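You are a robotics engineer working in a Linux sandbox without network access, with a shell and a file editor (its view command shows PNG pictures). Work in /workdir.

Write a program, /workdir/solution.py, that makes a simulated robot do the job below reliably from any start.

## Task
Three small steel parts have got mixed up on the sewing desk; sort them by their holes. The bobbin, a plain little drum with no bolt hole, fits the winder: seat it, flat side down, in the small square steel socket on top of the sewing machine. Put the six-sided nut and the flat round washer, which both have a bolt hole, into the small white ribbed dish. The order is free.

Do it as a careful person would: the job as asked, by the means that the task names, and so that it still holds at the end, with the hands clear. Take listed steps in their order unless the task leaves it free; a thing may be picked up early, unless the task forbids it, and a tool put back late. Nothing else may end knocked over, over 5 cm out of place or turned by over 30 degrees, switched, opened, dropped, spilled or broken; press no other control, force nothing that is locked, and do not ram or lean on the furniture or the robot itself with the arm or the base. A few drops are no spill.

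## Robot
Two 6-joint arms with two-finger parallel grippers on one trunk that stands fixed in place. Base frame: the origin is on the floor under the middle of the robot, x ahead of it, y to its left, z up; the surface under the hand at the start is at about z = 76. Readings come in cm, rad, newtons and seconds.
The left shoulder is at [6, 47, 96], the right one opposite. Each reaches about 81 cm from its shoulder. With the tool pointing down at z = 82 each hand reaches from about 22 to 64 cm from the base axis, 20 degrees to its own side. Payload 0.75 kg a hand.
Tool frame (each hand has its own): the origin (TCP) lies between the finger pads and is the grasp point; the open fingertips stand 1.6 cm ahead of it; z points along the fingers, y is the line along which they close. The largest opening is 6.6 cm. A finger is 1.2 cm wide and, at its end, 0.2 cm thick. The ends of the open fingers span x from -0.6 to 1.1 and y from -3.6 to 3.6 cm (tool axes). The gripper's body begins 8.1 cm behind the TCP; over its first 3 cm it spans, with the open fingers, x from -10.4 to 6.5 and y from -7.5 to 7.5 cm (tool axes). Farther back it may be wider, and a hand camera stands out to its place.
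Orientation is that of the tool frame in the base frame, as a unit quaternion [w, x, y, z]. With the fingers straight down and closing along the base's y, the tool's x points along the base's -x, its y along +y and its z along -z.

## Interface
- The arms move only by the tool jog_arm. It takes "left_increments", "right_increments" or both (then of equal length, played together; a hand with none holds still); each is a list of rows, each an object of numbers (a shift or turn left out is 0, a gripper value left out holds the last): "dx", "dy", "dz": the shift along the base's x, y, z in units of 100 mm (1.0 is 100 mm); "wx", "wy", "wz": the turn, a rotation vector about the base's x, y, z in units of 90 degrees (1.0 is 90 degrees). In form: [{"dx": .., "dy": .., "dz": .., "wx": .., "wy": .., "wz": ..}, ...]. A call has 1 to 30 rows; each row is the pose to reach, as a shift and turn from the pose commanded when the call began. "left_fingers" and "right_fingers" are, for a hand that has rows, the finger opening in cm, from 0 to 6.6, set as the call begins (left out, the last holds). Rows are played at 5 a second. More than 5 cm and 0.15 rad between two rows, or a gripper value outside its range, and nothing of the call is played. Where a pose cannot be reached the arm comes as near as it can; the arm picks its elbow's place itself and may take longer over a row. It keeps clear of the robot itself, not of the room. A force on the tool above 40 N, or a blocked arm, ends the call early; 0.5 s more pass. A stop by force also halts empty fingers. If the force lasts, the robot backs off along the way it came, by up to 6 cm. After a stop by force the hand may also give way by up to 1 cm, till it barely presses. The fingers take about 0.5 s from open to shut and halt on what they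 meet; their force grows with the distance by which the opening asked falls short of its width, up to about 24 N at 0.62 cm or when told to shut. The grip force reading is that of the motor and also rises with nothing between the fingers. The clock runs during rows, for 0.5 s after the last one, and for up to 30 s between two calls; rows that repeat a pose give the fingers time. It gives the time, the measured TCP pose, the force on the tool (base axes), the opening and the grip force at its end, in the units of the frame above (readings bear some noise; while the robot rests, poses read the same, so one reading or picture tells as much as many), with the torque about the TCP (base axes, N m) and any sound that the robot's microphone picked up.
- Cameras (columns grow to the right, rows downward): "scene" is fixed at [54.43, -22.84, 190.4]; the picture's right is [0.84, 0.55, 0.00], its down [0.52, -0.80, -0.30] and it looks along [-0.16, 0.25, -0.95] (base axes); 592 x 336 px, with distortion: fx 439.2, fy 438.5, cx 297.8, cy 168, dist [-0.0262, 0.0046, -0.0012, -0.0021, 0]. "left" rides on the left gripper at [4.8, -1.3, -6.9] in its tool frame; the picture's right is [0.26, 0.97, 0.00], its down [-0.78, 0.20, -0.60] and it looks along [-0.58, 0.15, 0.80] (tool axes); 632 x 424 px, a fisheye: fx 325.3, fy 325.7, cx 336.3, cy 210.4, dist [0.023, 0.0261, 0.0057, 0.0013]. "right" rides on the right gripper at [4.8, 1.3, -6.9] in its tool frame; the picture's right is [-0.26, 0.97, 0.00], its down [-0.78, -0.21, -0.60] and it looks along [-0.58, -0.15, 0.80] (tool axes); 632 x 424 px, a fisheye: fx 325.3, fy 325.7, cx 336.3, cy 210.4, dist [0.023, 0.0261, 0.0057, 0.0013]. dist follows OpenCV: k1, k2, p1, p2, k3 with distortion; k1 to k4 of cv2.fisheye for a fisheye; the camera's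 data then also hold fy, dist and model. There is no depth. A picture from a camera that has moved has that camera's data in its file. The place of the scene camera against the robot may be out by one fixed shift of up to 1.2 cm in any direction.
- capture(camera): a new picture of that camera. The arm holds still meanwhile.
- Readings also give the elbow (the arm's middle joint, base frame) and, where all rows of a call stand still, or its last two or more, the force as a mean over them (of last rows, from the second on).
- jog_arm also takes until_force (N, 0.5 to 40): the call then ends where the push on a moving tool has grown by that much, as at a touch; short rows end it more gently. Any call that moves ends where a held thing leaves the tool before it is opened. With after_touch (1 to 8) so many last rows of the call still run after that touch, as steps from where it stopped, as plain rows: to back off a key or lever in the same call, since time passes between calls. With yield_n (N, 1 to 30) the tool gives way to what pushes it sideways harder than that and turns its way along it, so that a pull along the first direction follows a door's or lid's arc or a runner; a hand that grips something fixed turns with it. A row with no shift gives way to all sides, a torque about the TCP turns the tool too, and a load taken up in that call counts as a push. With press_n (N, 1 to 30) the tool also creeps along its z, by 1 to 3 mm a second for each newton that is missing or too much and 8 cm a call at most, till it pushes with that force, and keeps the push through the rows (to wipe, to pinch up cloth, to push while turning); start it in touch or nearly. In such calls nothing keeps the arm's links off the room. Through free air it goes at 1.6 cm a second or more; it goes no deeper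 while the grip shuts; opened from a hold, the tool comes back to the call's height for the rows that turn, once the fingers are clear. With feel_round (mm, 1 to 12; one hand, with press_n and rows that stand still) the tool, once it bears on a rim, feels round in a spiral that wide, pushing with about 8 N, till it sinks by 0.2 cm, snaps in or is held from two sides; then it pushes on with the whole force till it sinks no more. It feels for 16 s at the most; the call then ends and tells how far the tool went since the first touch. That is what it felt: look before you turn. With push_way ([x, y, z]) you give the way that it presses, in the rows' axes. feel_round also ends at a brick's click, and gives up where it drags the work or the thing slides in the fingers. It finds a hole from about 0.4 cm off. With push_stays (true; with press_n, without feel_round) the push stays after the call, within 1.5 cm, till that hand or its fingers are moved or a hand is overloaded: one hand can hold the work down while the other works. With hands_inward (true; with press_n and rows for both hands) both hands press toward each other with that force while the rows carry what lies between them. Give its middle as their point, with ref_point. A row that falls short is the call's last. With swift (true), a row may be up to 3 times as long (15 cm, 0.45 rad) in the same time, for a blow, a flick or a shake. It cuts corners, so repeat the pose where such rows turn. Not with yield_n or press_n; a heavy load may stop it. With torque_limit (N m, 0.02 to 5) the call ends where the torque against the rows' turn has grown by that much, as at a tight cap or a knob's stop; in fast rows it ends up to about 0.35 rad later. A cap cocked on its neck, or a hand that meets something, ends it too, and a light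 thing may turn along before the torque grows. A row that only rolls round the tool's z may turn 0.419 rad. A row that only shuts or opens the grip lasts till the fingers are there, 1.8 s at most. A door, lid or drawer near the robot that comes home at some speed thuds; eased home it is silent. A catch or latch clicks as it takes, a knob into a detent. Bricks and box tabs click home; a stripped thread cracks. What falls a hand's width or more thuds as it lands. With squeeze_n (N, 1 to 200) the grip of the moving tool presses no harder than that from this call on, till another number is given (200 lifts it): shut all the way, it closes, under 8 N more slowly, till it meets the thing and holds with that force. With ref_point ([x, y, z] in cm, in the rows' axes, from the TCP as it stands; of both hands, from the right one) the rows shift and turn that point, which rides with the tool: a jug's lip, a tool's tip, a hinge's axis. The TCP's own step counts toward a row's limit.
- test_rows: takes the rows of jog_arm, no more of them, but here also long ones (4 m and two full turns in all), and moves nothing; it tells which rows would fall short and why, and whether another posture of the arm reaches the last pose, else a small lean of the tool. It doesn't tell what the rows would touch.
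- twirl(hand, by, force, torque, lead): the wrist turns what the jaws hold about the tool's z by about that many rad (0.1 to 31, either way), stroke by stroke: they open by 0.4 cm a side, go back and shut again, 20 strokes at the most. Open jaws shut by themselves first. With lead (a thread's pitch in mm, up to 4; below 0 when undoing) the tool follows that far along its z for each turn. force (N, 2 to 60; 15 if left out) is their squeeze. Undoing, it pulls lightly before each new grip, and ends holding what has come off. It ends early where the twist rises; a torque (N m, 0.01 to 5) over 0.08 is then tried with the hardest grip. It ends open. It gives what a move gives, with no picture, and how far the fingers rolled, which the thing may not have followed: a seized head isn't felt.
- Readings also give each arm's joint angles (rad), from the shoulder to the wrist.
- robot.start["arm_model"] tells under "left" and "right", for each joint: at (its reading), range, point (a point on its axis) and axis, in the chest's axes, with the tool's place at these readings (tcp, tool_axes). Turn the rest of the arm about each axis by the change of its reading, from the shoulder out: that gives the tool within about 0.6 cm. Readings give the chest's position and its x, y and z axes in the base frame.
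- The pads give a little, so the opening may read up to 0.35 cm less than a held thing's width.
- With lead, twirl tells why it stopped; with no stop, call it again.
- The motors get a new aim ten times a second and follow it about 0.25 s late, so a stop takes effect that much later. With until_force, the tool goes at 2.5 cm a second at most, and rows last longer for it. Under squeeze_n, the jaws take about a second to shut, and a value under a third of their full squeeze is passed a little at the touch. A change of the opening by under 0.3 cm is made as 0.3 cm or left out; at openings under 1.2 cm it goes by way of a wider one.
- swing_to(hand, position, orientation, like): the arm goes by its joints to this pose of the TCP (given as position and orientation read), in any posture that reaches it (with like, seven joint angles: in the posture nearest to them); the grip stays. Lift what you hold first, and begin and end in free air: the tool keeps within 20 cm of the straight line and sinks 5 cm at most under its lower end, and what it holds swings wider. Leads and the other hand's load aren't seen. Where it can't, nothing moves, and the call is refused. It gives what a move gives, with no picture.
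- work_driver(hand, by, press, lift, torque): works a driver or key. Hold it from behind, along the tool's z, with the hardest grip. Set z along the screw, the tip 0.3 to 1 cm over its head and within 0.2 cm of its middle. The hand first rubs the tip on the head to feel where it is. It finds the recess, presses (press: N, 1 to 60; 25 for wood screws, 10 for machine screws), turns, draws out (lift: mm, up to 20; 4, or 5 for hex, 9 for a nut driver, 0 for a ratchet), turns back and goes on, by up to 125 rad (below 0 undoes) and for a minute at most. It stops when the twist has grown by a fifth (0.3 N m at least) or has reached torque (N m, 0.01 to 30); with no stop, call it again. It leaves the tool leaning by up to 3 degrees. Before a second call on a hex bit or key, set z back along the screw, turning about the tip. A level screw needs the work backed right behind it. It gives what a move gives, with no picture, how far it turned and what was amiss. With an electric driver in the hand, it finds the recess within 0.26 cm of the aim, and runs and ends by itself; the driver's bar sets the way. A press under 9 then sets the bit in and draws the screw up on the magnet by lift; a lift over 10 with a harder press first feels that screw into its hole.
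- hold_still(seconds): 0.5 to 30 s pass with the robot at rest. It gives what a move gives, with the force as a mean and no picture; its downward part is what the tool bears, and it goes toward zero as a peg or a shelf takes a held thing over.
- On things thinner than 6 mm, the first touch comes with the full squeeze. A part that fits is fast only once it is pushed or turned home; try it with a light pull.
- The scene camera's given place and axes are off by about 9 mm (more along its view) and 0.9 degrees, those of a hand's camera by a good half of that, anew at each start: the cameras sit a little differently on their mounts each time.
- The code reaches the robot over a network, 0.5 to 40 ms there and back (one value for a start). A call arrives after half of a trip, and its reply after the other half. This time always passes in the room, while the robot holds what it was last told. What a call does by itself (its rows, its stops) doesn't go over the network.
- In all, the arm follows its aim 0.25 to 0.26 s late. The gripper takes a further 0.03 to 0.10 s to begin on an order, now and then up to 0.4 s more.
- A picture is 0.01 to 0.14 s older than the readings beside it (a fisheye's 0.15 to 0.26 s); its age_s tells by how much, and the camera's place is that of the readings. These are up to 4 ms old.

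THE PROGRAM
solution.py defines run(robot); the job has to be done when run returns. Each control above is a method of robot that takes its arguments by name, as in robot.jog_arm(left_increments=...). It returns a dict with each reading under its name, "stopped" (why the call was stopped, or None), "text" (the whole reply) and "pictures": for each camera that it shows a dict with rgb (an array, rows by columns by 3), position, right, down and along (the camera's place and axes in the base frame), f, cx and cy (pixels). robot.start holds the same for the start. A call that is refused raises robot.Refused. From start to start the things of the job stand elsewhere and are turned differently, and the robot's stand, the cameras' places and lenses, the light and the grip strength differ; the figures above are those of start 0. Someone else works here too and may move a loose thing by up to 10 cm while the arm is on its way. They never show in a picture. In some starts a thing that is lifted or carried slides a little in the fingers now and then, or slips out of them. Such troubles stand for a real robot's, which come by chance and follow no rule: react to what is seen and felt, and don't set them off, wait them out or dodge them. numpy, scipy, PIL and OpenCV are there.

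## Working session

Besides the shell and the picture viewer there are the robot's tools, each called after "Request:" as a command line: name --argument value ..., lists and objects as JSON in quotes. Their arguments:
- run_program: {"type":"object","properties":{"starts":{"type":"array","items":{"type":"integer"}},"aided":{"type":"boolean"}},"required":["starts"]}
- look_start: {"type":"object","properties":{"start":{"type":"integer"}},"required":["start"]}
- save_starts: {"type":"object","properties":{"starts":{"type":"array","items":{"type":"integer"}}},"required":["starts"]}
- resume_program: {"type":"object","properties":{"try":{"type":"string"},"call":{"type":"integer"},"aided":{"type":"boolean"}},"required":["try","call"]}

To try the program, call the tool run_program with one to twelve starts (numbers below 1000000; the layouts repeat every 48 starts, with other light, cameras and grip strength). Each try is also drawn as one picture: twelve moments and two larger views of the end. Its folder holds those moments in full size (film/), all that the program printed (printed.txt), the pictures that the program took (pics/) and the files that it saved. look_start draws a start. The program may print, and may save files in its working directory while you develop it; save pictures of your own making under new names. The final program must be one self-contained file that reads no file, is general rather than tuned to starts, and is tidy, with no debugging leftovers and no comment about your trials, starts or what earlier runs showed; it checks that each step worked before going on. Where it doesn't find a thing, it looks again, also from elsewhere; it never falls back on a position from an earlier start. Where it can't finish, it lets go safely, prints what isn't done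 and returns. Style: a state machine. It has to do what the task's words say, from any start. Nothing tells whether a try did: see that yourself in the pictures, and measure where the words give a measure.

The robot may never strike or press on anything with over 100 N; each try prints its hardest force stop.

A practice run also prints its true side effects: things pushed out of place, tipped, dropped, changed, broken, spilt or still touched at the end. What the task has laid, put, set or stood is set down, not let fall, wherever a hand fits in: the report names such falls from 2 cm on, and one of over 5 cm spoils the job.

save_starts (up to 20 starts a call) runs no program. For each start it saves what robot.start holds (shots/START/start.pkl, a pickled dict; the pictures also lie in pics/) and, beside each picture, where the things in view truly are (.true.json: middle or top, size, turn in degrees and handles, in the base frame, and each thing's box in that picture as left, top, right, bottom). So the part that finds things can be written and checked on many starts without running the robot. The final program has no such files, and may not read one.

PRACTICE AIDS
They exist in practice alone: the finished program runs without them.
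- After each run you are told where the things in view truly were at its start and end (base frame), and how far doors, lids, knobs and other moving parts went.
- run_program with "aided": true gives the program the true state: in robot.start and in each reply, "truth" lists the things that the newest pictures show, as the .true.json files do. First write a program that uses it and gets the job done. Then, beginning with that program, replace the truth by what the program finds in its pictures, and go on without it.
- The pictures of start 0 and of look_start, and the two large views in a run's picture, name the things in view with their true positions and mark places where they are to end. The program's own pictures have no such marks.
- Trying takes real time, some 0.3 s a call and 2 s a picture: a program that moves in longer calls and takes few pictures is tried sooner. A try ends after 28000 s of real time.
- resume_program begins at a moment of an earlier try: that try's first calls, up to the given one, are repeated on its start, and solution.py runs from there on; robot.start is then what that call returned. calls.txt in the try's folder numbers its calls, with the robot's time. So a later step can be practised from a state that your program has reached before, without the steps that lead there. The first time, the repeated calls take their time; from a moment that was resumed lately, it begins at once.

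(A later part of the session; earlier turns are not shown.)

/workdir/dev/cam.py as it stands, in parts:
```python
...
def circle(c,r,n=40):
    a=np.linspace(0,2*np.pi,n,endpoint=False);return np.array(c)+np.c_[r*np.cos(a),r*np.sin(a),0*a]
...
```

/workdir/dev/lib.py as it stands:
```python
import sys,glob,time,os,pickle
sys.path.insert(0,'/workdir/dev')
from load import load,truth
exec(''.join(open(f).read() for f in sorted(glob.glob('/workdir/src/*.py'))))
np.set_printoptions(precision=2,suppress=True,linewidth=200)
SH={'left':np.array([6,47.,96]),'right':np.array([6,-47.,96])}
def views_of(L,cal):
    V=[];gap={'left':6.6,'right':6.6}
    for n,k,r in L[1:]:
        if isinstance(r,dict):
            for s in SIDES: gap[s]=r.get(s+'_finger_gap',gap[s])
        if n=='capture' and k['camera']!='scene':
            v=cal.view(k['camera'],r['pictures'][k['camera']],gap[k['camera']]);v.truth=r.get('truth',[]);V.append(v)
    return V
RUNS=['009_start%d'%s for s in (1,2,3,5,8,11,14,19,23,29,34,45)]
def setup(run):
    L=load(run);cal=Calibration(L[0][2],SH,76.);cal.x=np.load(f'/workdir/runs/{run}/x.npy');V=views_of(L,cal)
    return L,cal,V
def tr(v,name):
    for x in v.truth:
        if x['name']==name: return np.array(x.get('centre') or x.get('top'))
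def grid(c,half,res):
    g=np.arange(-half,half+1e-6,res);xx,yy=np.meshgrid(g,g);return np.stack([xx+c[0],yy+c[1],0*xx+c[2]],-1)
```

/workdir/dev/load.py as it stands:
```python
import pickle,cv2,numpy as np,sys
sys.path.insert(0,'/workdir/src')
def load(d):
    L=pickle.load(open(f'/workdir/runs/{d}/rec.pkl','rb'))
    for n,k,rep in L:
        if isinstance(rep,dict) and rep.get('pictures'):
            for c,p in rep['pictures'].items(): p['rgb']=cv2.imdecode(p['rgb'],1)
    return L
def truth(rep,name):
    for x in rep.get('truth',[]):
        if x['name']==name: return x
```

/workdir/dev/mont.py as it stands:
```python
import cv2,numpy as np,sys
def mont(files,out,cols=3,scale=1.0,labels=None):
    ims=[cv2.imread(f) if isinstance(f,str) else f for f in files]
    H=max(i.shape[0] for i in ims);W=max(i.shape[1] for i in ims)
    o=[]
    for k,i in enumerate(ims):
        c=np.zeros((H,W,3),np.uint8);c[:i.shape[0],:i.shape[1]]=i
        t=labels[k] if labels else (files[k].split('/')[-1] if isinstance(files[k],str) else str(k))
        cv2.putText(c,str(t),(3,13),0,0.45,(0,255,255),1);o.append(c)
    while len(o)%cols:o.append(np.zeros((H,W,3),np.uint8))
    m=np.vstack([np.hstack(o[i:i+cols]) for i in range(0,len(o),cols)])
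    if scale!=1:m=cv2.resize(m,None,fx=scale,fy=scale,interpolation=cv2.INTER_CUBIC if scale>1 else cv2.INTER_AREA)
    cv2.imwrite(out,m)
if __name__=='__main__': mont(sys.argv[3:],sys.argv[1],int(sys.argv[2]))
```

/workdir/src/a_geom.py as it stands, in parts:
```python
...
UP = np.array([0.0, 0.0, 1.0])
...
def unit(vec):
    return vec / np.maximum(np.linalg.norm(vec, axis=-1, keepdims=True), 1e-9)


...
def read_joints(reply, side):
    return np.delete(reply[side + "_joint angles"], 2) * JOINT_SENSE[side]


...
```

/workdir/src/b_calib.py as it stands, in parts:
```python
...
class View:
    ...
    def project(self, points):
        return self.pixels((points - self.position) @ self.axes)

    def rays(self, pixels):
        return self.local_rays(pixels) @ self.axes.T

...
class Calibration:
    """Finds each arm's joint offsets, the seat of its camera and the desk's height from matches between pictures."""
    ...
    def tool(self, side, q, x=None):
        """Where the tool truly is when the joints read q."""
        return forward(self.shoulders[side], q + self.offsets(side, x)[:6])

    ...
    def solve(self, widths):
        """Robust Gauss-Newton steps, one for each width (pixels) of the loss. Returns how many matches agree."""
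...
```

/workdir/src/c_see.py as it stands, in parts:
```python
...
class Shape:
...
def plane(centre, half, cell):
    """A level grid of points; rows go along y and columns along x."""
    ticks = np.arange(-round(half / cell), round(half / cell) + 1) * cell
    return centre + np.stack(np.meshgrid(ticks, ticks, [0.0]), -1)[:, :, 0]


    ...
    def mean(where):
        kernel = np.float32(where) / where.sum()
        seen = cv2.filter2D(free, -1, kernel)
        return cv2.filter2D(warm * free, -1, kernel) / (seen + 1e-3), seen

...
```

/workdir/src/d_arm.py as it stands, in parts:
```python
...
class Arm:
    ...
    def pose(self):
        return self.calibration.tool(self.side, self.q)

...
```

Request:
run_program --starts '[1,3,39]' --aided true

```text
start 1: the program ran to its end; ended at 219 s after 108 calls; force stops 0; side effects: none; picture: runs/012_start1/film.png
truly, at the start (base frame, cm): bobbin middle [26.4, 10.4, 76.6], turned -14.0 degrees; bobbin winder seat top [52.2, 8.0, 102.0], turned -90.0 degrees; hex nut middle [31.5, -4.8, 76.4], turned -129.0 degrees; ramekin middle [49.0, -16.7, 78.3], turned 84.0 degrees; flat washer middle [27.8, -17.1, 76.1], turned 47.0 degrees; sewing machine run button middle [48.8, 33.0, 93.0], slid to -0.0 (shut 0.0, open 0.3); thread spool middle [38.0, 50.0, 78.2], turned -90.0 degrees; flat battery middle [38.0, -34.0, 76.7], turned -90.0 degrees; flat battery middle [38.0, -30.0, 76.7], turned -82.0 degrees; battery charger middle [52.0, -45.0, 77.7], turned -90.0 degrees
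truly, at the end (base frame, cm): bobbin middle [35.1, 13.9, 76.6], turned -14.0 degrees; bobbin winder seat top [52.2, 8.0, 102.0], turned -90.0 degrees; hex nut middle [50.3, -17.8, 77.4], turned -131.0 degrees; ramekin middle [49.0, -16.7, 78.3], turned 84.0 degrees; flat washer middle [48.9, -16.7, 76.9], turned 29.0 degrees; sewing machine power switch middle [45.2, 6.0, 79.2], slid to -0.0 (shut 0.0, open 1.2); sewing machine stitch dial middle [47.0, 7.5, 92.0], turned to 0.0 degrees (shut 0.0, open 180.0); sewing machine middle [54.0, 20.0, 91.5], turned -90.0 degrees; sewing machine handwheel middle [54.0, 0.8, 96.0], turned to 0.0 degrees (shut 0.0, open 360.0); sewing machine run button middle [48.8, 33.0, 93.0], slid to -0.0 (shut 0.0, open 0.3); sewing machine winder lever middle [55.9, 4.5, 102.7], slid to 0.0 (shut 0.0, open 1.2); flat battery middle [38.0, -30.0, 76.7], turned -82.0 degrees; flat battery middle [38.0, -34.0, 76.7], turned -90.0 degrees; rubber stamp middle [62.0, -18.0, 79.4], turned -90.0 degrees
truly, parts that move: sewing machine run button slides from 0 (shut) to 3 (open) mm: -0 at the start, -0 to -0 on the way, -0 at the end; sewing machine stitch dial turns from 0 (shut) to 180 (open) degrees: 0 at the start, 0 to 0 on the way, 0 at the end; sewing machine winder lever slides from 0 (shut) to 12 (open) mm: 0 at the start, 0 to 0 on the way, 0 at the end; sewing machine handwheel turns from 0 (shut) to 360 (open) degrees: 0 at the start, 0 to 0 on the way, 0 at the end; sewing machine power switch slides from 0 (shut) to 12 (open) mm: -0 at the start, -0 to -0 on the way, -0 at the end
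setback the bobbin is not where it was

start 3: the program ran to its end; ended at 284 s after 152 calls; force stops 0; side effects: none; picture: runs/012_start3/film.png
truly, at the start (base frame, cm): bobbin middle [25.4, 2.2, 76.6], turned 143.0 degrees; bobbin winder seat top [47.2, 13.0, 102.0], turned -90.0 degrees; hex nut middle [32.4, -13.8, 76.4], turned 33.0 degrees; ramekin middle [44.7, -5.9, 78.3], turned -103.0 degrees; flat washer middle [33.7, -9.6, 76.1], turned 42.0 degrees; sewing machine run button middle [43.8, 38.0, 93.0], slid to -0.0 (shut 0.0, open 0.3); thread spool middle [33.0, 55.0, 78.2], turned -90.0 degrees; sewing machine middle [49.0, 25.0, 91.5], turned -90.0 degrees; battery charger middle [47.0, -40.0, 77.7], turned -90.0 degrees; flat battery middle [33.0, -29.0, 76.7], turned -90.0 degrees; sewing machine stitch dial middle [42.0, 12.5, 92.0], turned to 0.0 degrees (shut 0.0, open 180.0); blunt pencil middle [35.5, -66.5, 76.4], turned -86.0 degrees; sewing machine winder lever middle [50.9, 9.5, 102.7], slid to 0.0 (shut 0.0, open 1.2); flat battery middle [33.0, -25.0, 76.7], turned -82.0 degrees
truly, at the end (base frame, cm): bobbin middle [47.0, 12.3, 103.0], turned -180.0 degrees; bobbin winder seat top [47.2, 13.0, 102.0], turned -90.0 degrees; hex nut middle [46.5, -5.5, 77.4], turned 52.0 degrees; ramekin middle [44.7, -5.9, 78.3], turned -103.0 degrees; flat washer middle [44.8, -5.9, 76.9], turned 10.0 degrees; sewing machine run button middle [43.9, 38.0, 93.0], slid to -0.0 (shut 0.0, open 0.3); thread spool middle [33.0, 55.0, 78.2], turned -90.0 degrees; sewing machine middle [49.0, 25.0, 91.5], turned -90.0 degrees; battery charger middle [47.0, -40.0, 77.7], turned -90.0 degrees; flat battery middle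 [33.0, -29.0, 76.7], turned -90.0 degrees; sewing machine stitch dial middle [42.0, 12.5, 92.0], turned to 0.0 degrees (shut 0.0, open 180.0)
truly, parts that move: sewing machine run button slides from 0 (shut) to 3 (open) mm: -0 at the start, -0 to -0 on the way, -0 at the end; sewing machine stitch dial turns from 0 (shut) to 180 (open) degrees: 0 at the start, 0 to 0 on the way, 0 at the end; sewing machine winder lever slides from 0 (shut) to 12 (open) mm: 0 at the start, 0 to 0 on the way, 0 at the end; sewing machine handwheel turns from 0 (shut) to 360 (open) degrees: 0 at the start, 0 to 0 on the way, -0 at the end; sewing machine power switch slides from 0 (shut) to 12 (open) mm: -0 at the start, -0 to -0 on the way, -0 at the end

start 39: the program ran to its end; ended at 256 s after 129 calls; force stops 1, the hardest at 40 N; side effects: bobbin is still touched; picture: runs/012_start39/film.png
truly, at the start (base frame, cm): bobbin middle [32.4, 12.8, 76.6], turned -33.0 degrees; bobbin winder seat top [57.2, 8.0, 102.0], turned -90.0 degrees; hex nut middle [32.2, -2.3, 76.4], turned 89.0 degrees; ramekin middle [57.9, -19.9, 78.3], turned -150.0 degrees; flat washer middle [38.9, -24.1, 76.1], turned -57.0 degrees; sewing machine run button middle [53.8, 33.0, 93.0], slid to -0.0 (shut 0.0, open 0.3); thread spool middle [43.0, 50.0, 78.2], turned -90.0 degrees; flat battery middle [43.0, -34.0, 76.7], turned -90.0 degrees; flat battery middle [43.0, -30.0, 76.7], turned -82.0 degrees
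truly, at the end (base frame, cm): bobbin middle [57.0, 7.8, 103.9], turned -132.0 degrees; bobbin winder seat top [57.2, 8.0, 102.0], turned -90.0 degrees; hex nut middle [60.0, -19.8, 77.4], turned 132.0 degrees; ramekin middle [57.9, -19.9, 78.3], turned -150.0 degrees; flat washer middle [58.2, -19.8, 76.9], turned -66.0 degrees; sewing machine winder lever middle [60.9, 4.5, 102.7], slid to 0.0 (shut 0.0, open 1.2); sewing machine handwheel middle [59.0, 0.8, 96.0], turned to -0.0 degrees (shut 0.0, open 360.0); sewing machine stitch dial middle [52.0, 7.5, 92.0], turned to 0.0 degrees (shut 0.0, open 180.0); sewing machine middle [59.0, 20.0, 91.5], turned -90.0 degrees; sewing machine power switch middle [50.2, 6.0, 79.2], slid to -0.0 (shut 0.0, open 1.2); sewing machine run button middle [53.9, 33.0, 93.0], slid to -0.0 (shut 0.0, open 0.3); rubber stamp middle [67.0, -18.0, 79.4], turned -90.0 degrees; sewing machine cord middle [82.7, -1.0, 77.9]; sewing machine plug middle [92.8, -8.0, 90.0], turned -90.0 degrees; flat battery middle [43.0, -34.0, 76.7], turned -90.0 degrees
truly, parts that move: sewing machine run button slides from 0 (shut) to 3 (open) mm: -0 at the start, -0 to -0 on the way, -0 at the end; sewing machine stitch dial turns from 0 (shut) to 180 (open) degrees: 0 at the start, 0 to 0 on the way, 0 at the end; sewing machine winder lever slides from 0 (shut) to 12 (open) mm: 0 at the start, 0 to 0 on the way, 0 at the end; sewing machine handwheel turns from 0 (shut) to 360 (open) degrees: 0 at the start, 0 to 0 on the way, -0 at the end; sewing machine power switch slides from 0 (shut) to 12 (open) mm: -0 at the start, -0 to -0 on the way, -0 at the end
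setback the left arm was stopped (stopped in row 4 (left hand): the force on the tool passed its limit at 40 N (the readings are from after the stop); the commanded pose is now the measured one)
```

```bash
cd /workdir/runs; cat 012_start3/notes.txt; echo; tail -22 012_start39/notes.txt; tail -5 012_start1/notes.txt
```

```text
[0] == survey
[36] agreed 2824 votes 4.8 machine [ 47.    13.   102.01   0.  ] {'washer', 'dish', 'bobbin', 'nut'}
[36] == choose
[36] washer {'left': np.float64(13.047203615239564), 'right': np.float64(6.425059317321113)}
[36] == approach
[39] refit washer [ 0.04  0.03 -0.   -0.  ] 0.98
[41] refit washer [-0.01  0.02 -0.    0.  ] 0.98
[41] == grasp
[48]   descend 0.35 0.08 [-0.5, 0.9, 5.7]
[49]   descend 0.30 -0.02 [4.5, 4.5, 10.7]
[50]   descend 0.30 -0.02 [-2.7, -2.9, 13.5]
[50] down [-0.03  0.04 -0.02] lean 0
[53] gap 2.81 [-0.07  0.25 -0.02]
[57] == deliver
[59] refit dish [ 0.03 -0.04  0.   -0.  ] 0.77
[61] refit dish [-0.01  0.   -0.    0.  ] 0.97
[61] dish [0. 0. 0.] cost 4.3 lean 10
[71] == choose
[71] nut {'left': np.float64(12.725102915738546), 'right': np.float64(4.341105727163997)}
[71] == approach
[74] refit nut [ 0.06  0.05  0.   -0.  ] 0.98
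[76] refit nut [ 0.01  0.02  0.   -0.01] 0.94
[76] == grasp
[82] down [ 0.01 -0.01  0.01] lean 0
[85] gap 1.83 [ 0.01 -0.01  0.01]
[89] == deliver
[91] refit dish [ 0.07 -0.01  0.   -0.  ] 0.97
[93] refit dish [-0.02 -0.01 -0.    0.  ] 0.86
[93] dish [1.5  0.55 0.  ] cost 3.7 lean 20
[103] == choose
[103] bobbin {'left': np.float64(3.3497476818079246), 'right': inf}
[104] == inspect
[111] socket [-0.08  0.14  0.    0.  ] 1.33
[111] == approach
[114] refit bobbin [ 0.03 -0.24  0.    0.  ] 0.97
[116] refit bobbin [ 0.03  0.02 -0.   -0.  ] 0.94
[116] == grasp
[119]   descend 0.45 0.01 [0.5, -0.2, 4.2]
[119] down [-0.04 -0.01  0.01] lean 15
[122] gap 1.88 [-0.06 -0.03 -0.03]
[126] == seat
[133] over [-0.05 -0.01  1.57]
[134]   descend 0.50 1.39 [23.2, -15.7, 13.7]
[135]   descend 0.50 1.37 [20.1, -16.0, 15.8]
[136]   descend 0.50 1.38 [18.7, -14.8, 17.9]
[137]   descend 0.50 1.39 [18.9, -12.5, 19.8]
[138]   descend 0.50 1.29 [17.7, -12.5, 22.0]
[139]   descend 0.50 1.22 [16.3, -11.2, 22.8]
[140]   descend 0.50 1.07 [17.3, -13.0, 25.4]
[141]   descend 0.50 0.61 [18.0, -13.6, 23.6]
[141] in [ 0.04 -0.19  0.76]
[150] == choose
[150] == finish

[69] refit nut [ 0.12  0.08  0.   -0.06] 0.99
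[71] refit nut [ 0.06  0.    0.   -0.  ] 0.98
[71] == grasp
[76]   descend 0.50 -0.09 [-0.4, 0.1, 4.3]
[76] down [-0.01  0.   -0.09] lean 5
[79] gap 1.82 [ 0.    0.11 -0.12]
[83] == deliver
[85] refit dish [ 0.28  0.08  0.   -0.  ] 0.93
[87] refit dish [-0.18 -0.08  0.    0.  ] 0.82
[87] dish [1.6 0.  0. ] cost 3.7 lean 20
[97] == choose
[97] bobbin {'left': np.float64(4.553899974584633), 'right': inf}
[98] == inspect
[106] socket [ 0.18 -0.14 -0.4   0.  ] 0.77
[106] == approach
[109] refit bobbin [ 0.08 -0.19 -0.   -0.  ] 0.94
[111] refit bobbin [-0.    0.01 -0.    0.  ] 0.83
[111] == grasp
[114]   descend 0.49 0.04 [1.3, -3.9, 5.3]
[114] down [0.08 0.04 0.04] lean 35
[117] gap 1.9 [0.1  0.08 0.04]
[121] == seat
[96] == inspect
[103] socket [-0.26  0.36  0.2   0.  ] 1.41
[103] == approach
[106] refit bobbin [-0.18  0.14 -0.   -0.  ] 0.88
[108] refit bobbin [ 0.48  0.25 -0.    0.  ] 0.00
```

```bash
cd /workdir/dev; cat > vw.py <<'E'
from lib0 import *
from mont import mont
run=sys.argv[1];L,cal,V,N=setup(run);idx=[int(a) for a in sys.argv[3:]]
if len(idx)==2 and idx[1]<0: idx=[v.k for v in V if idx[0]<=v.k<=-idx[1]]
ims=[v.rgb[...,::-1].copy() for v in V if v.k in idx]
mont(ims,'../pics/m0.png',int(sys.argv[2]),labels=[str(v.k) for v in V if v.k in idx],scale=min(1,3/int(sys.argv[2])*0.8))
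print([v.k for v in V])
E
cat > lib0.py <<'E'
from lib import *
def note(*a,**k): pass
NM={'bobbin':'bobbin','nut':'hex nut','washer':'flat washer','dish':'ramekin','socket':'bobbin winder seat'}
def setup(run):
    L=load(run);N=pickle.load(open(f'/workdir/runs/{run}/notes.pkl','rb'));cal=Calibration(L[0][2],SH,76.)
    cal.x=[d['x'] for _,_,d in N if 'x' in d][-1];V=views_of(L,cal)
    for v,k in zip(V,[k for k,(n,kw,r) in enumerate(L) if n=='capture' and kw['camera']!='scene']): v.k=k
    return L,cal,V,N
def T(v,name):
    for x in v.truth:
        if x['name']==NM[name]: return x
E
python vw.py 012_start3 3 122 -152
```

```text
[4, 6, 8, 10, 12, 14, 16, 18, 21, 23, 25, 27, 29, 31, 33, 35, 39, 41, 51, 54, 57, 59, 61, 64, 69, 71, 74, 76, 83, 86, 89, 91, 93, 96, 101, 103, 106, 108, 111, 114, 116, 120, 123, 126, 128, 130, 133, 142, 144, 148, 150]
```

View /workdir/pics/m0.png

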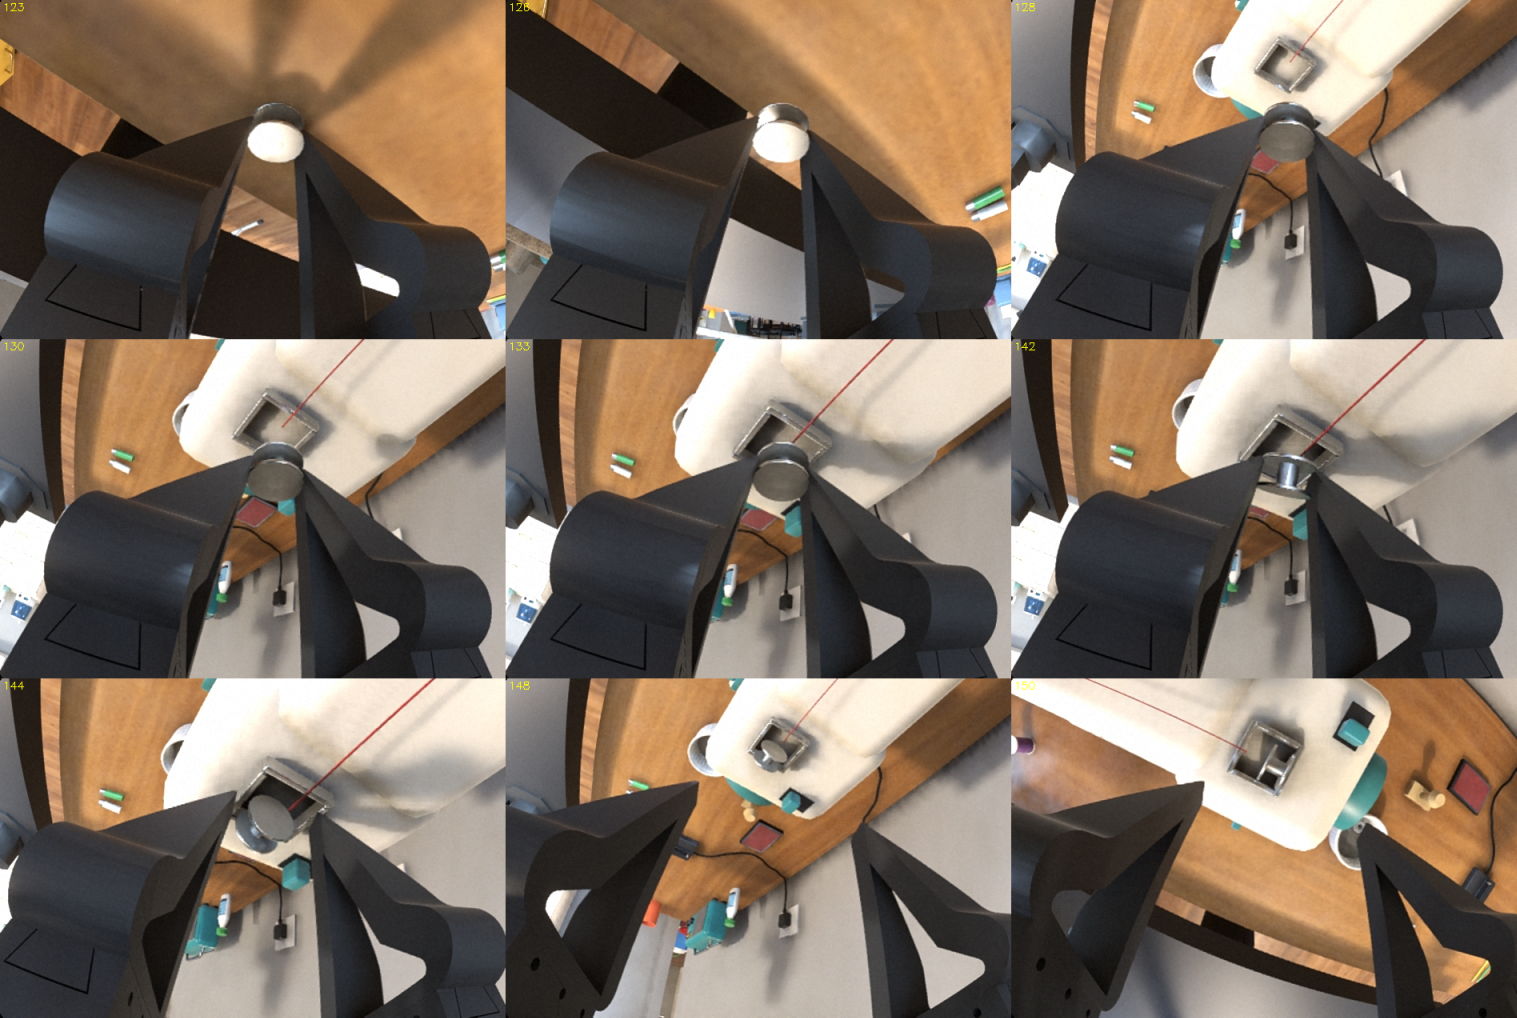

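```bash
cd /workdir/dev; cat > t12.py <<'E'
from lib0 import *
from mont import mont
tiles=[]
for run,ks in (('012_start3',(106,108,111,128,130,148,150)),('012_start1',None)):
    L,cal,V,N=setup(run);k0,pose=[(k,d['socket']) for k,_,d in N if 'socket' in d][0]
    for v in ([v for v in V if v.k in ks] if ks else [v for v in V if v.k<=k0][-3:]):
        c=v.project(pose[:3]+.5*UP).astype(int)-[70,70];c=np.maximum(c,0)
        tl=cv2.resize(v.rgb[c[1]:c[1]+140,c[0]:c[0]+140,::-1],None,fx=2.7,fy=2.7,interpolation=cv2.INTER_CUBIC)
        for r,z,col in ((1.3,.6,(0,255,0)),(1.6,.6,(0,255,0)),(1.6,0,(255,0,0))):
            for u in v.project(pose[:3]+np.array([[1,1,0],[1,-1,0],[-1,1,0],[-1,-1,0]])*r+z*UP): cv2.circle(tl,tuple(np.int32((u-c+.5)*2.7)),2,col,-1)
        tiles.append(tl);print(v.k,v.position-pose[:3])
mont(tiles,'../pics/m0.png',4)
E
python t12.py
```

```text
106 [-10.79  -0.14  10.25]
108 [-0.06  0.53 14.89]
111 [-2.56 10.24  9.95]
128 [-4.2   7.74 16.62]
130 [-3.56  6.24 11.31]
148 [-4.25  7.87 16.74]
150 [-0.74 -0.26 14.76]
98 [-10.38  -0.53   9.69]
100 [-0.57  2.88 13.88]
103 [-2.43 10.03 10.05]
```

View /workdir/pics/m0.png

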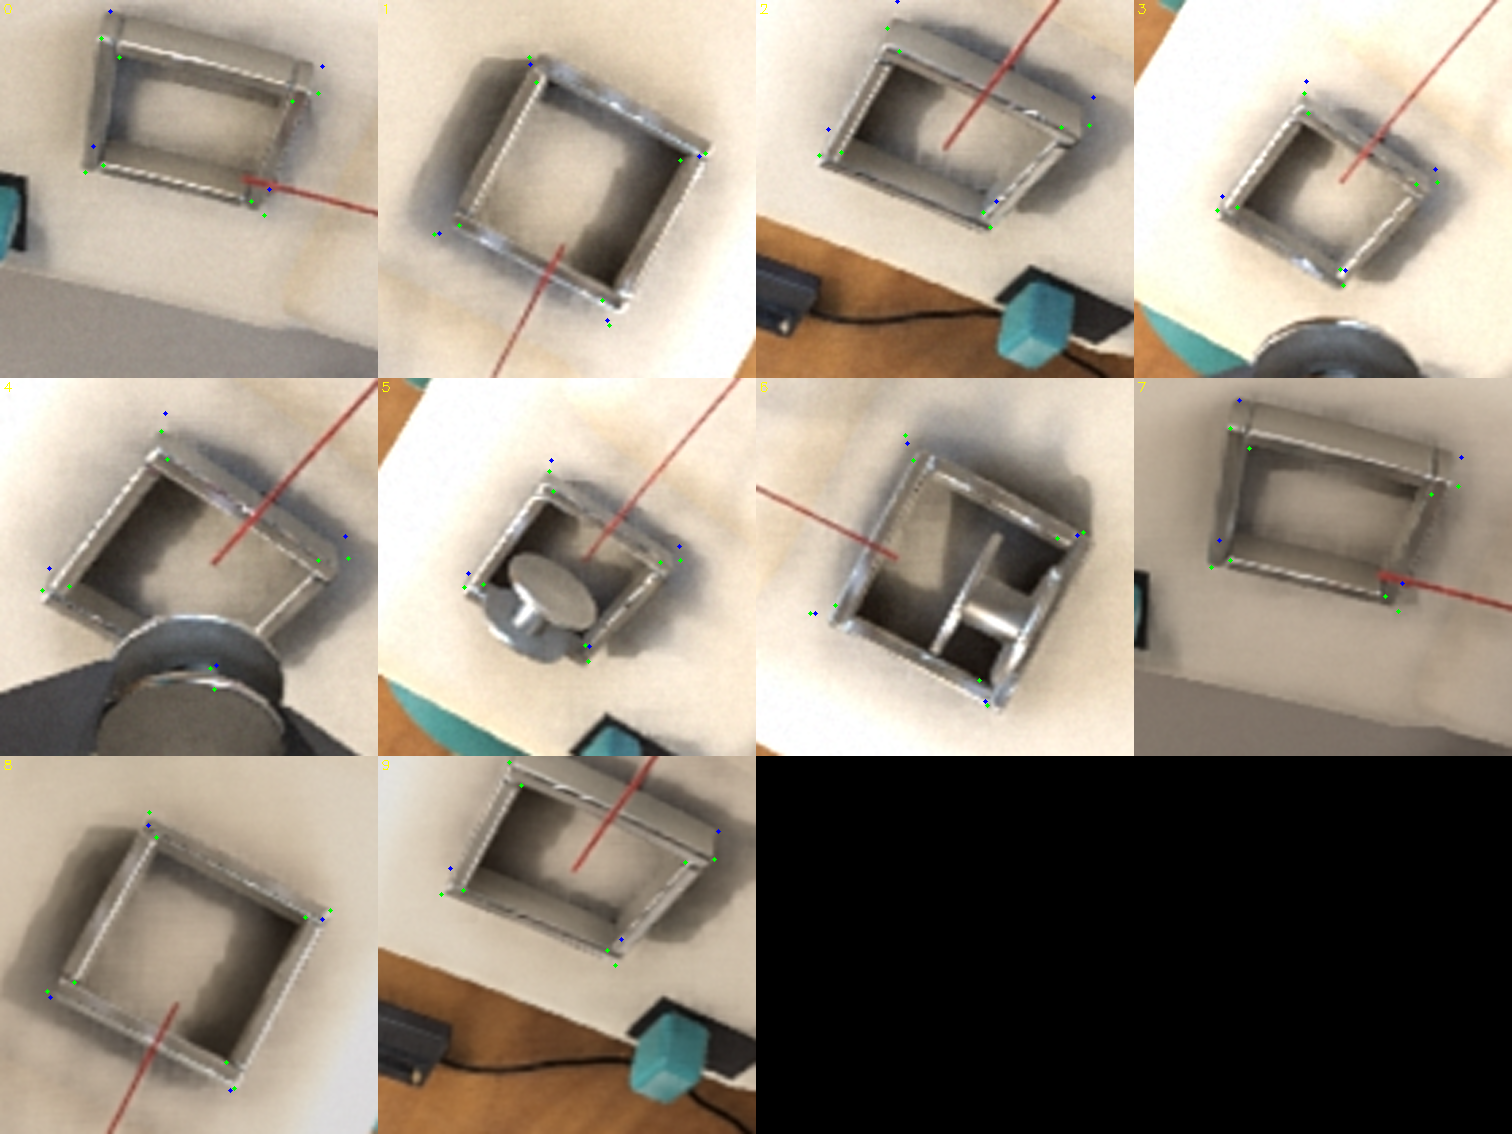

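```bash
cd /workdir/dev; cat > t13.py <<'E'
from lib0 import *
from mont import mont
L,cal,V,N=setup('012_start3');k0,pose=[(k,d['socket']) for k,_,d in N if 'socket' in d][0]
print([T(v,'socket') for v in V if v.k==108]);print([T(v,'bobbin') for v in V if v.k in(123,126,128,130,133,142,144,150)])
tiles=[]
for h in (0,0.7,1.0):
  for v in [v for v in V if v.k in (106,108,111,130)]:
    g=plane(pose[:3]+h*UP,2.5,0.0125);im=cv2.remap(v.rgb[...,::-1].copy(),v.project(g).astype(np.float32),None,cv2.INTER_CUBIC)
    for r in (-1.5,-1.2,1.2,1.5):
        p=int(round(200+r/0.0125));im[p,::6]=(0,255,0);im[::6,p]=(0,255,0)
    tiles.append(im)
mont(tiles,'../pics/m0.png',4)
E
python t13.py
```

```text
[{'name': 'bobbin winder seat', 'top': [47.2, 13.0, 102.0], 'size': [2.6, 2.6], 'yaw': -90.0}]
[{'name': 'bobbin', 'centre': [25.4, 2.1, 76.6], 'size': [2.1, 2.0, 1.2], 'yaw': 143.0, 'tilt': 0, 'foot_top_z': [76.0, 77.2]}, {'name': 'bobbin', 'centre': [27.1, 3.3, 84.8], 'size': [2.1, 2.0, 1.2], 'yaw': 142.0, 'tilt': 1, 'foot_top_z': [84.2, 85.4]}, {'name': 'bobbin', 'centre': [46.5, 15.2, 111.4], 'size': [2.1, 2.0, 1.2], 'yaw': -137.0, 'tilt': 1, 'foot_top_z': [110.8, 112.1]}, {'name': 'bobbin', 'centre': [47.1, 13.7, 106.1], 'size': [2.1, 2.0, 1.2], 'yaw': -137.0, 'tilt': 0, 'foot_top_z': [105.5, 106.7]}, {'name': 'bobbin', 'centre': [47.2, 13.3, 104.2], 'size': [2.1, 2.0, 1.2], 'yaw': -138.0, 'tilt': 1, 'foot_top_z': [103.6, 104.9]}, {'name': 'bobbin', 'centre': [47.1, 13.1, 103.8], 'size': [2.1, 2.0, 1.2], 'yaw': -146.0, 'tilt': 32, 'foot_top_z': [102.6, 105.0]}, {'name': 'bobbin', 'centre': [47.0, 12.3, 103.0], 'size': [2.1, 2.0, 1.2], 'yaw': -180.0, 'tilt': 90, 'foot_top_z': [101.6, 104.4]}, {'name': 'bobbin', 'centre': [47.0, 12.3, 103.0], 'size': [2.1, 2.0, 1.2], 'yaw': -180.0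, 'tilt': 90, 'foot_top_z': [101.6, 104.4]}]
```

View /workdir/pics/m0.png

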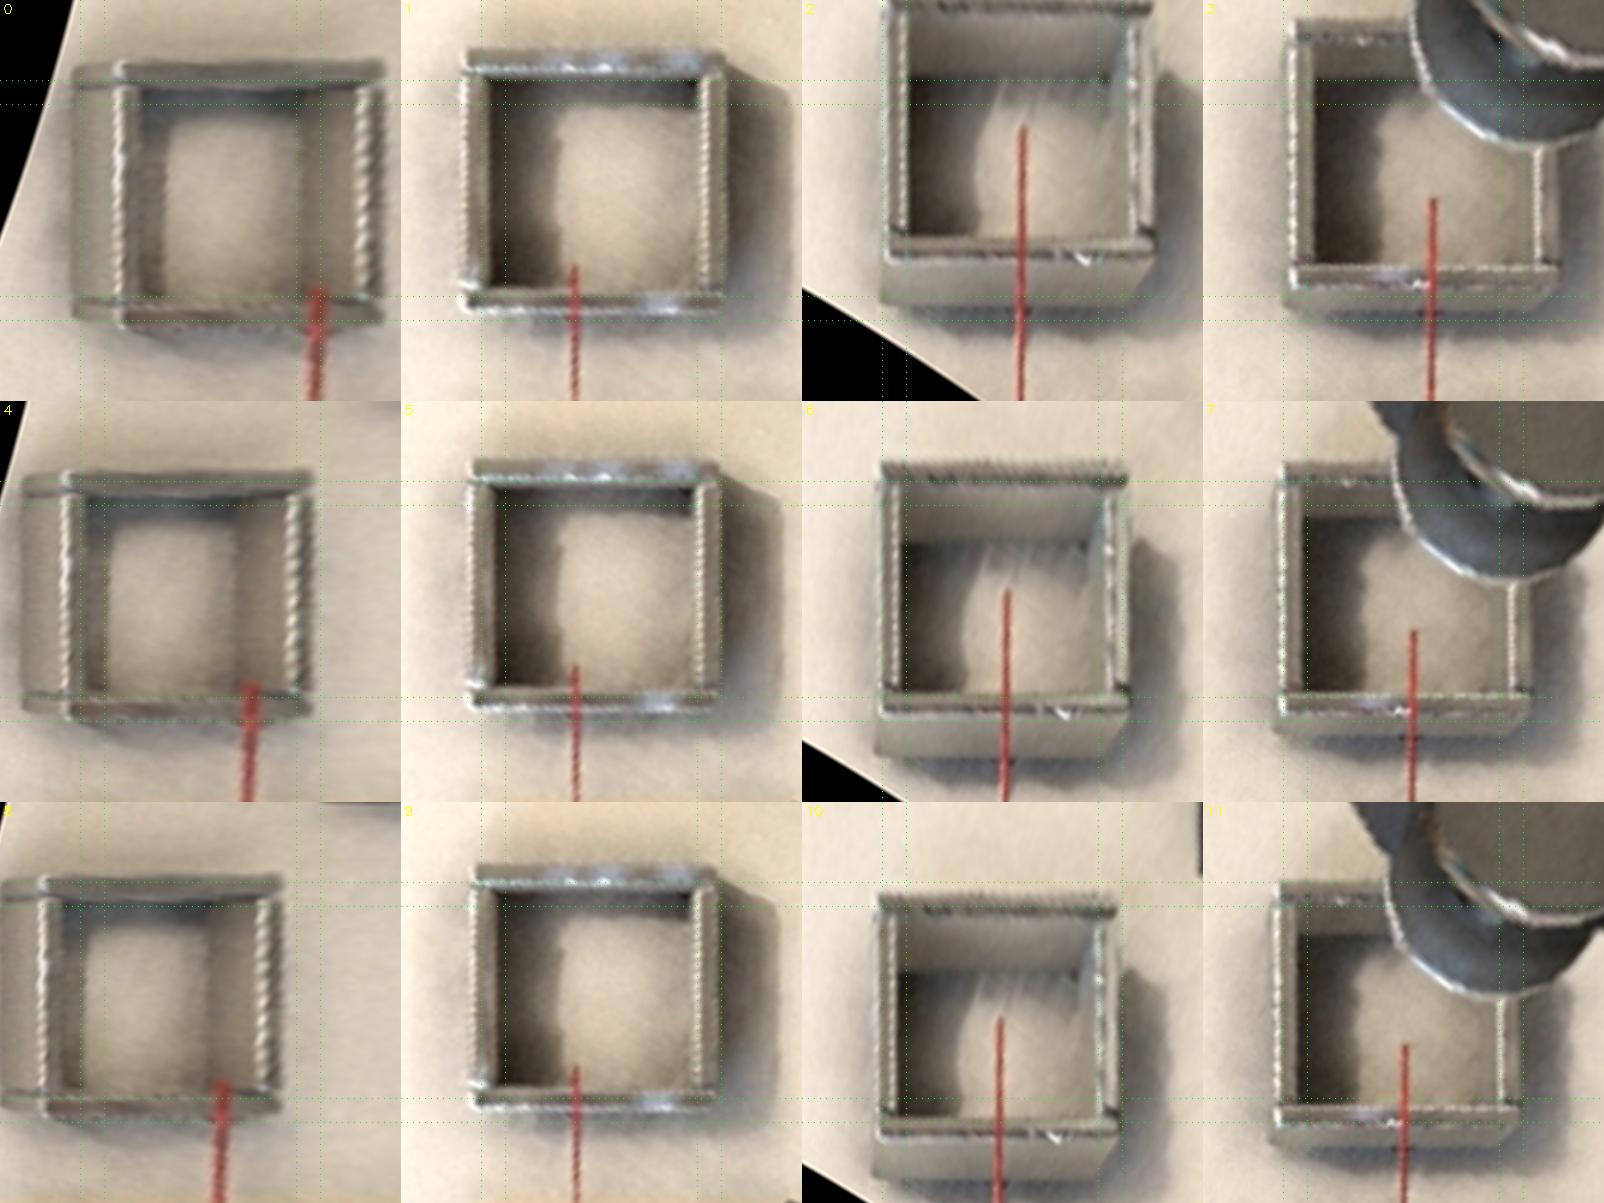

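```bash
cd /workdir/dev; cat > t14.py <<'E'
from lib0 import *
from mont import mont
from scipy.optimize import least_squares
tiles=[]
for run in ('012_start3','012_start1','012_start39'):
    L,cal,V,N=setup(run);k0,pose=[(k,d['socket']) for k,_,d in N if 'socket' in d][0]
    C=[v for v in V if v.k<=k0][-3:];pose[2]=cal.desk+26
    P=[];E=[]
    for v in C:
        r,g,b=np.moveaxis(v.rgb.astype(float)+6,-1,0);m=(r/g>1.45)&(b/g>.75)&(v.free>0)
        yx=np.argwhere(m);rays=v.rays(yx[:,::-1]);t=(pose[2]+1.8-v.position[2])/rays[:,2];p=v.position+rays*t[:,None]-pose[:3]
        ok=(t>0)&(np.abs(p[:,0]-.18*p[:,1])<1.5)&(p[:,1]>-1)&(p[:,1]<8);P.append((v.position,rays[ok]));E.append((v.position,rays[ok][np.argsort(p[ok,1])[:2]].mean(0)))
    def f(x):
        a=pose[:3]+[x[0],0,x[1]];d=unit(np.array([x[2],1,x[3]]));return np.concatenate([r@unit(np.cross(a-e,d)) for e,r in P])*15
    s=least_squares(f,[0,1.5,.2,.2],loss='cauchy',f_scale=.05)
    A=sum(np.eye(3)-np.outer(r,r) for e,r in E);end=np.linalg.solve(A,sum((np.eye(3)-np.outer(r,r))@e for e,r in E))
    print(run,pose,'line',s.x.round(3),'rms',np.std(s.fun).round(3),'end',end-pose[:3],[np.linalg.norm(np.cross(end-e,unit(r))).round(2) for e,r in E],[len(p[1]) for p in P])
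    for v in C:
        g=plane(np.r_[end[:2],pose[2]+.6],2.5,0.0125);im=cv2.remap(v.rgb[...,::-1].copy(),v.project(g).astype(np.float32),None,cv2.INTER_CUBIC)
        for r in np.arange(-2.5,2.5,.5):
            p=int(round(200+r/0.0125));im[p,::8]=(0,255,0);im[::8,p]=(0,255,0)
        tiles.append(im)
mont(tiles,'../pics/m0.png',3)
for k in range(118,len(L)):
    n,kw,r=L[k]
    if n!='capture':
        p,R=cal.tool('left',read_joints(r,'left'));print(k,n,p+R@[d['held'] for _,_,d in N if 'held' in d][-1]-pose[:3],r['left_force'],r['left_finger_gap'],r['stopped'])
    else: print(k,[x.get('centre') for x in r['truth'] if x['name']=='bobbin'])
E
python t14.py
```

```text
012_start3 [ 46.92  13.14 102.01   0.  ] line [-0.37  1.6   0.08 -0.11] rms 0.049 end [-0.24  0.92  1.46] [np.float64(0.04), np.float64(0.06), np.float64(0.08)] [114, 37, 108]
012_start1 [ 52.24   8.36 101.89   0.  ] line [-0.2   1.64 -0.01 -0.02] rms 0.04 end [-0.21  1.    1.58] [np.float64(0.09), np.float64(0.09), np.float64(0.02)] [188, 74, 105]
012_start39 [ 57.18   8.36 102.25   0.  ] line [-0.43  2.76 -0.    0.2 ] rms 0.016 end [nan nan nan] [np.float64(nan), np.float64(nan), np.float64(nan)] [0, 9, 0]
118 [[32.3, 12.8, 76.6]]
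119 jog_arm [-24.9    4.68 -24.86] [2.2, 0.1, -9.0] 1.9 None
120 jog_arm [-25.71   0.38 -18.47] [-11.3, 26.6, 1.0] 1.9 None
121 [[31.3, 8.5, 84.0]]
122 jog_arm [-12.62  -5.74  -0.88] [3.0, -6.2, -4.3] 1.9 None
123 jog_arm [-4.16  1.49  7.21] [18.5, -19.0, 9.2] 1.9 None
124 [[52.8, 9.4, 110.0]]
125 jog_arm [-1.11  0.36  3.04] [-12.4, 10.5, -4.1] 1.9 None
126 [[55.9, 8.3, 105.7]]
127 jog_arm [0.03 0.05 1.44] [-18.2, 14.7, -6.3] 1.9 None
128 jog_arm [-0.01 -0.07  1.06] [8.4, -7.5, 5.5] 1.9 stopped in row 4 (left hand): the force on the tool passed its limit at 40 N (the readings are from after the stop); the commanded pose is now the measured one
129 swing_to [ 0.04 -0.11  1.26] [16.3, -14.5, 9.6] 1.9 None/workdir/dev/t14.py:12: RuntimeWarning: Mean of empty slice.
  ok=(t>0)&(np.abs(p[:,0]-.18*p[:,1])<1.5)&(p[:,1]>-1)&(p[:,1]<8);P.append((v.position,rays[ok]));E.append((v.position,rays[ok][np.argsort(p[ok,1])[:2]].mean(0)))
numpy/_core/_methods.py:136: RuntimeWarning: invalid value encountered in divide
  ret = um.true_divide(
```

```bash
cd /workdir/dev; cat > t15.py <<'E'
from lib0 import *
D=[]
for run in ['012_start3','012_start1','012_start39']+RUNS:
    L=load(run)
    for k,(n,kw,r) in enumerate(L):
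        if n=='jog_arm':
            s='left' if 'left_increments' in kw else 'right';q=read_joints(r,s);D.append((q[2],q[4],np.linalg.norm(r[s+'_force'])))
            if run=='012_start39' and k>122: print(k,np.degrees(q),len(kw[s+'_increments']),r[s+'_ft_torque'])
D=np.array(D)
for a in np.arange(.4,2,.1):
    m=(D[:,0]>=a)&(D[:,0]<a+.1)
    if m.any(): print('%.1f'%a,m.sum(),np.percentile(D[m,2],[50,90,100]))
print(L[0][2]['text'][:0]);L=load('012_start39');print(L[128][2]['text'][:400])
E
python t15.py; cat ../runs/012_start39/printed.txt | tail -3; tail -4 ../runs/012_start39/calls.txt | cut -c1-600
```

```text
123 [-42.97  30.71  41.31  13.12  75.11 -20.68] 18 [0.19, 0.34, 0.09]
125 [-41.6   37.99  36.73  12.49  72.48 -19.88] 11 [0.32, 0.27, 0.14]
127 [-41.08  41.02  34.32  12.32  71.91 -19.6 ] 8 [0.31, 0.31, 0.12]
128 [-41.08  40.68  35.7   12.09  70.82 -19.6 ] 8 [0.16, 0.09, 0.03]
setback the left arm was stopped (stopped in row 4 (left hand): the force on the tool passed its limit at 40 N (the readings are from after the stop); the commanded pose is now the measured one)
126 251.8 s capture
127 254.0 s jog_arm
128 255.1 s jog_arm
129 255.9 s swing_toTraceback (most recent call last):
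  File "/workdir/dev/t15.py", line 7, in <module>
    s='left' if 'left_increments' in kw else 'right';q=read_joints(r,s);D.append((q[2],q[4],np.linalg.norm(r[s+'_force'])))
                                                       ~~~~~~~~~~~^^^^^
  File "<string>", line 121, in read_joints
TypeError: string indices must be integers, not 'str'
```

```bash
cd /workdir/dev; python vw.py 012_start39 3 103 106 108 111 115 118 121 124 126
```

```text
[4, 6, 8, 10, 12, 14, 16, 18, 21, 23, 25, 27, 29, 31, 33, 35, 39, 41, 46, 49, 52, 54, 56, 59, 64, 66, 69, 71, 77, 80, 83, 85, 87, 90, 95, 97, 101, 104, 106, 109, 111, 115, 118, 121, 124, 126]
```

View /workdir/pics/m0.png

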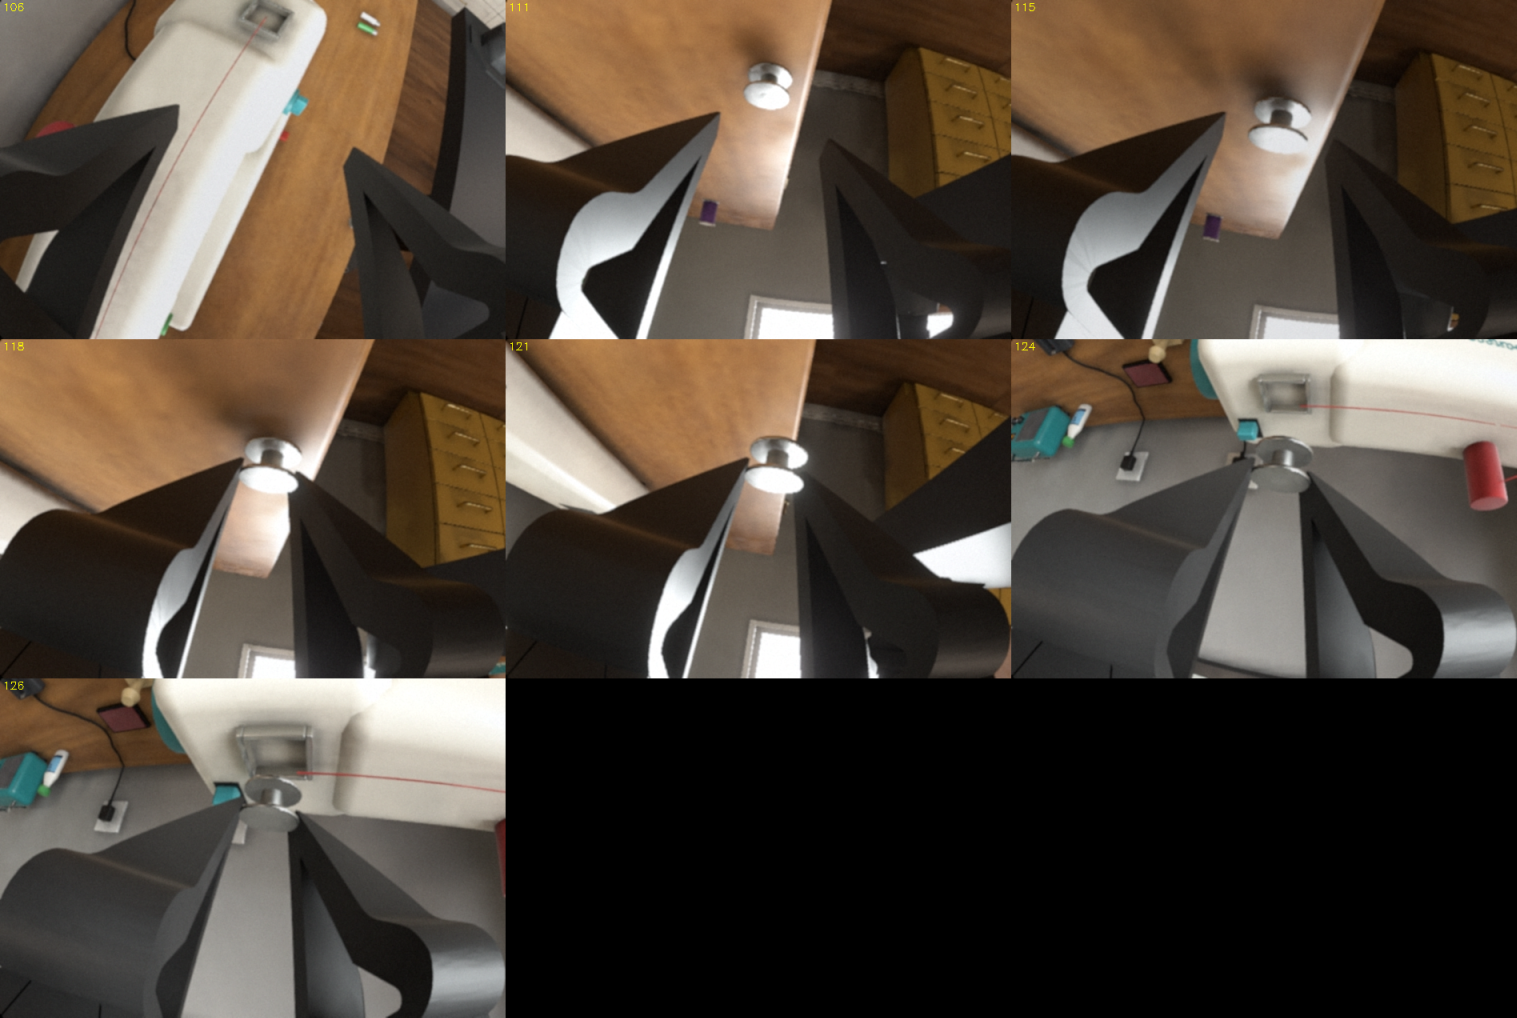

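```bash
cd /workdir/dev; sed -i "s/if n=='jog_arm':/if n=='jog_arm' and isinstance(r,dict):/" t15.py; python t15.py
```

```text
123 [-42.97  30.71  41.31  13.12  75.11 -20.68] 18 [0.19, 0.34, 0.09]
125 [-41.6   37.99  36.73  12.49  72.48 -19.88] 11 [0.32, 0.27, 0.14]
127 [-41.08  41.02  34.32  12.32  71.91 -19.6 ] 8 [0.31, 0.31, 0.12]
128 [-41.08  40.68  35.7   12.09  70.82 -19.6 ] 8 [0.16, 0.09, 0.03]
0.4 1 [27.93 27.93 27.93]
0.5 4 [28.36 34.47 35.32]
0.6 2 [14.65 16.34 16.76]
0.7 4 [ 9.26 22.92 28.07]
0.8 9 [22.54 32.83 33.9 ]
0.9 11 [25.87 31.18 32.63]
1.0 51 [18.79 28.92 33.37]
1.1 103 [18.17 22.46 26.87]
1.2 65 [ 9.58 20.74 26.86]
1.3 109 [14.9  18.64 22.84]
1.4 58 [ 8.25 16.51 19.74]
1.5 90 [ 9.6  16.22 18.22]
1.6 41 [ 7.7  14.19 19.96]
1.7 25 [ 7.76 15.13 16.44]
1.8 18 [ 7.   11.33 15.04]
1.9 17 [ 6.71 14.73 16.18]

time: 255.1
left_position: [56.79, 7.91, 105.56]
left_orientation: [0.297, 0.182, 0.936, -0.051]
left_force: [8.4, -7.5, 5.5]
left_ft_torque: [0.16, 0.09, 0.03]
left_finger_gap: 1.9
left_gripper_force: 26.6
left_joint angles: [0.717, 0.71, 0.0, 0.623, -0.211, 1.236, 0.342]
left_elbow: [24.1, 31.21, 114.92]
right_position: [29.48, -46.92, 116.8]
right_orientation: [0.012, 0.003, 1.0, 0.002]
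right_f
```

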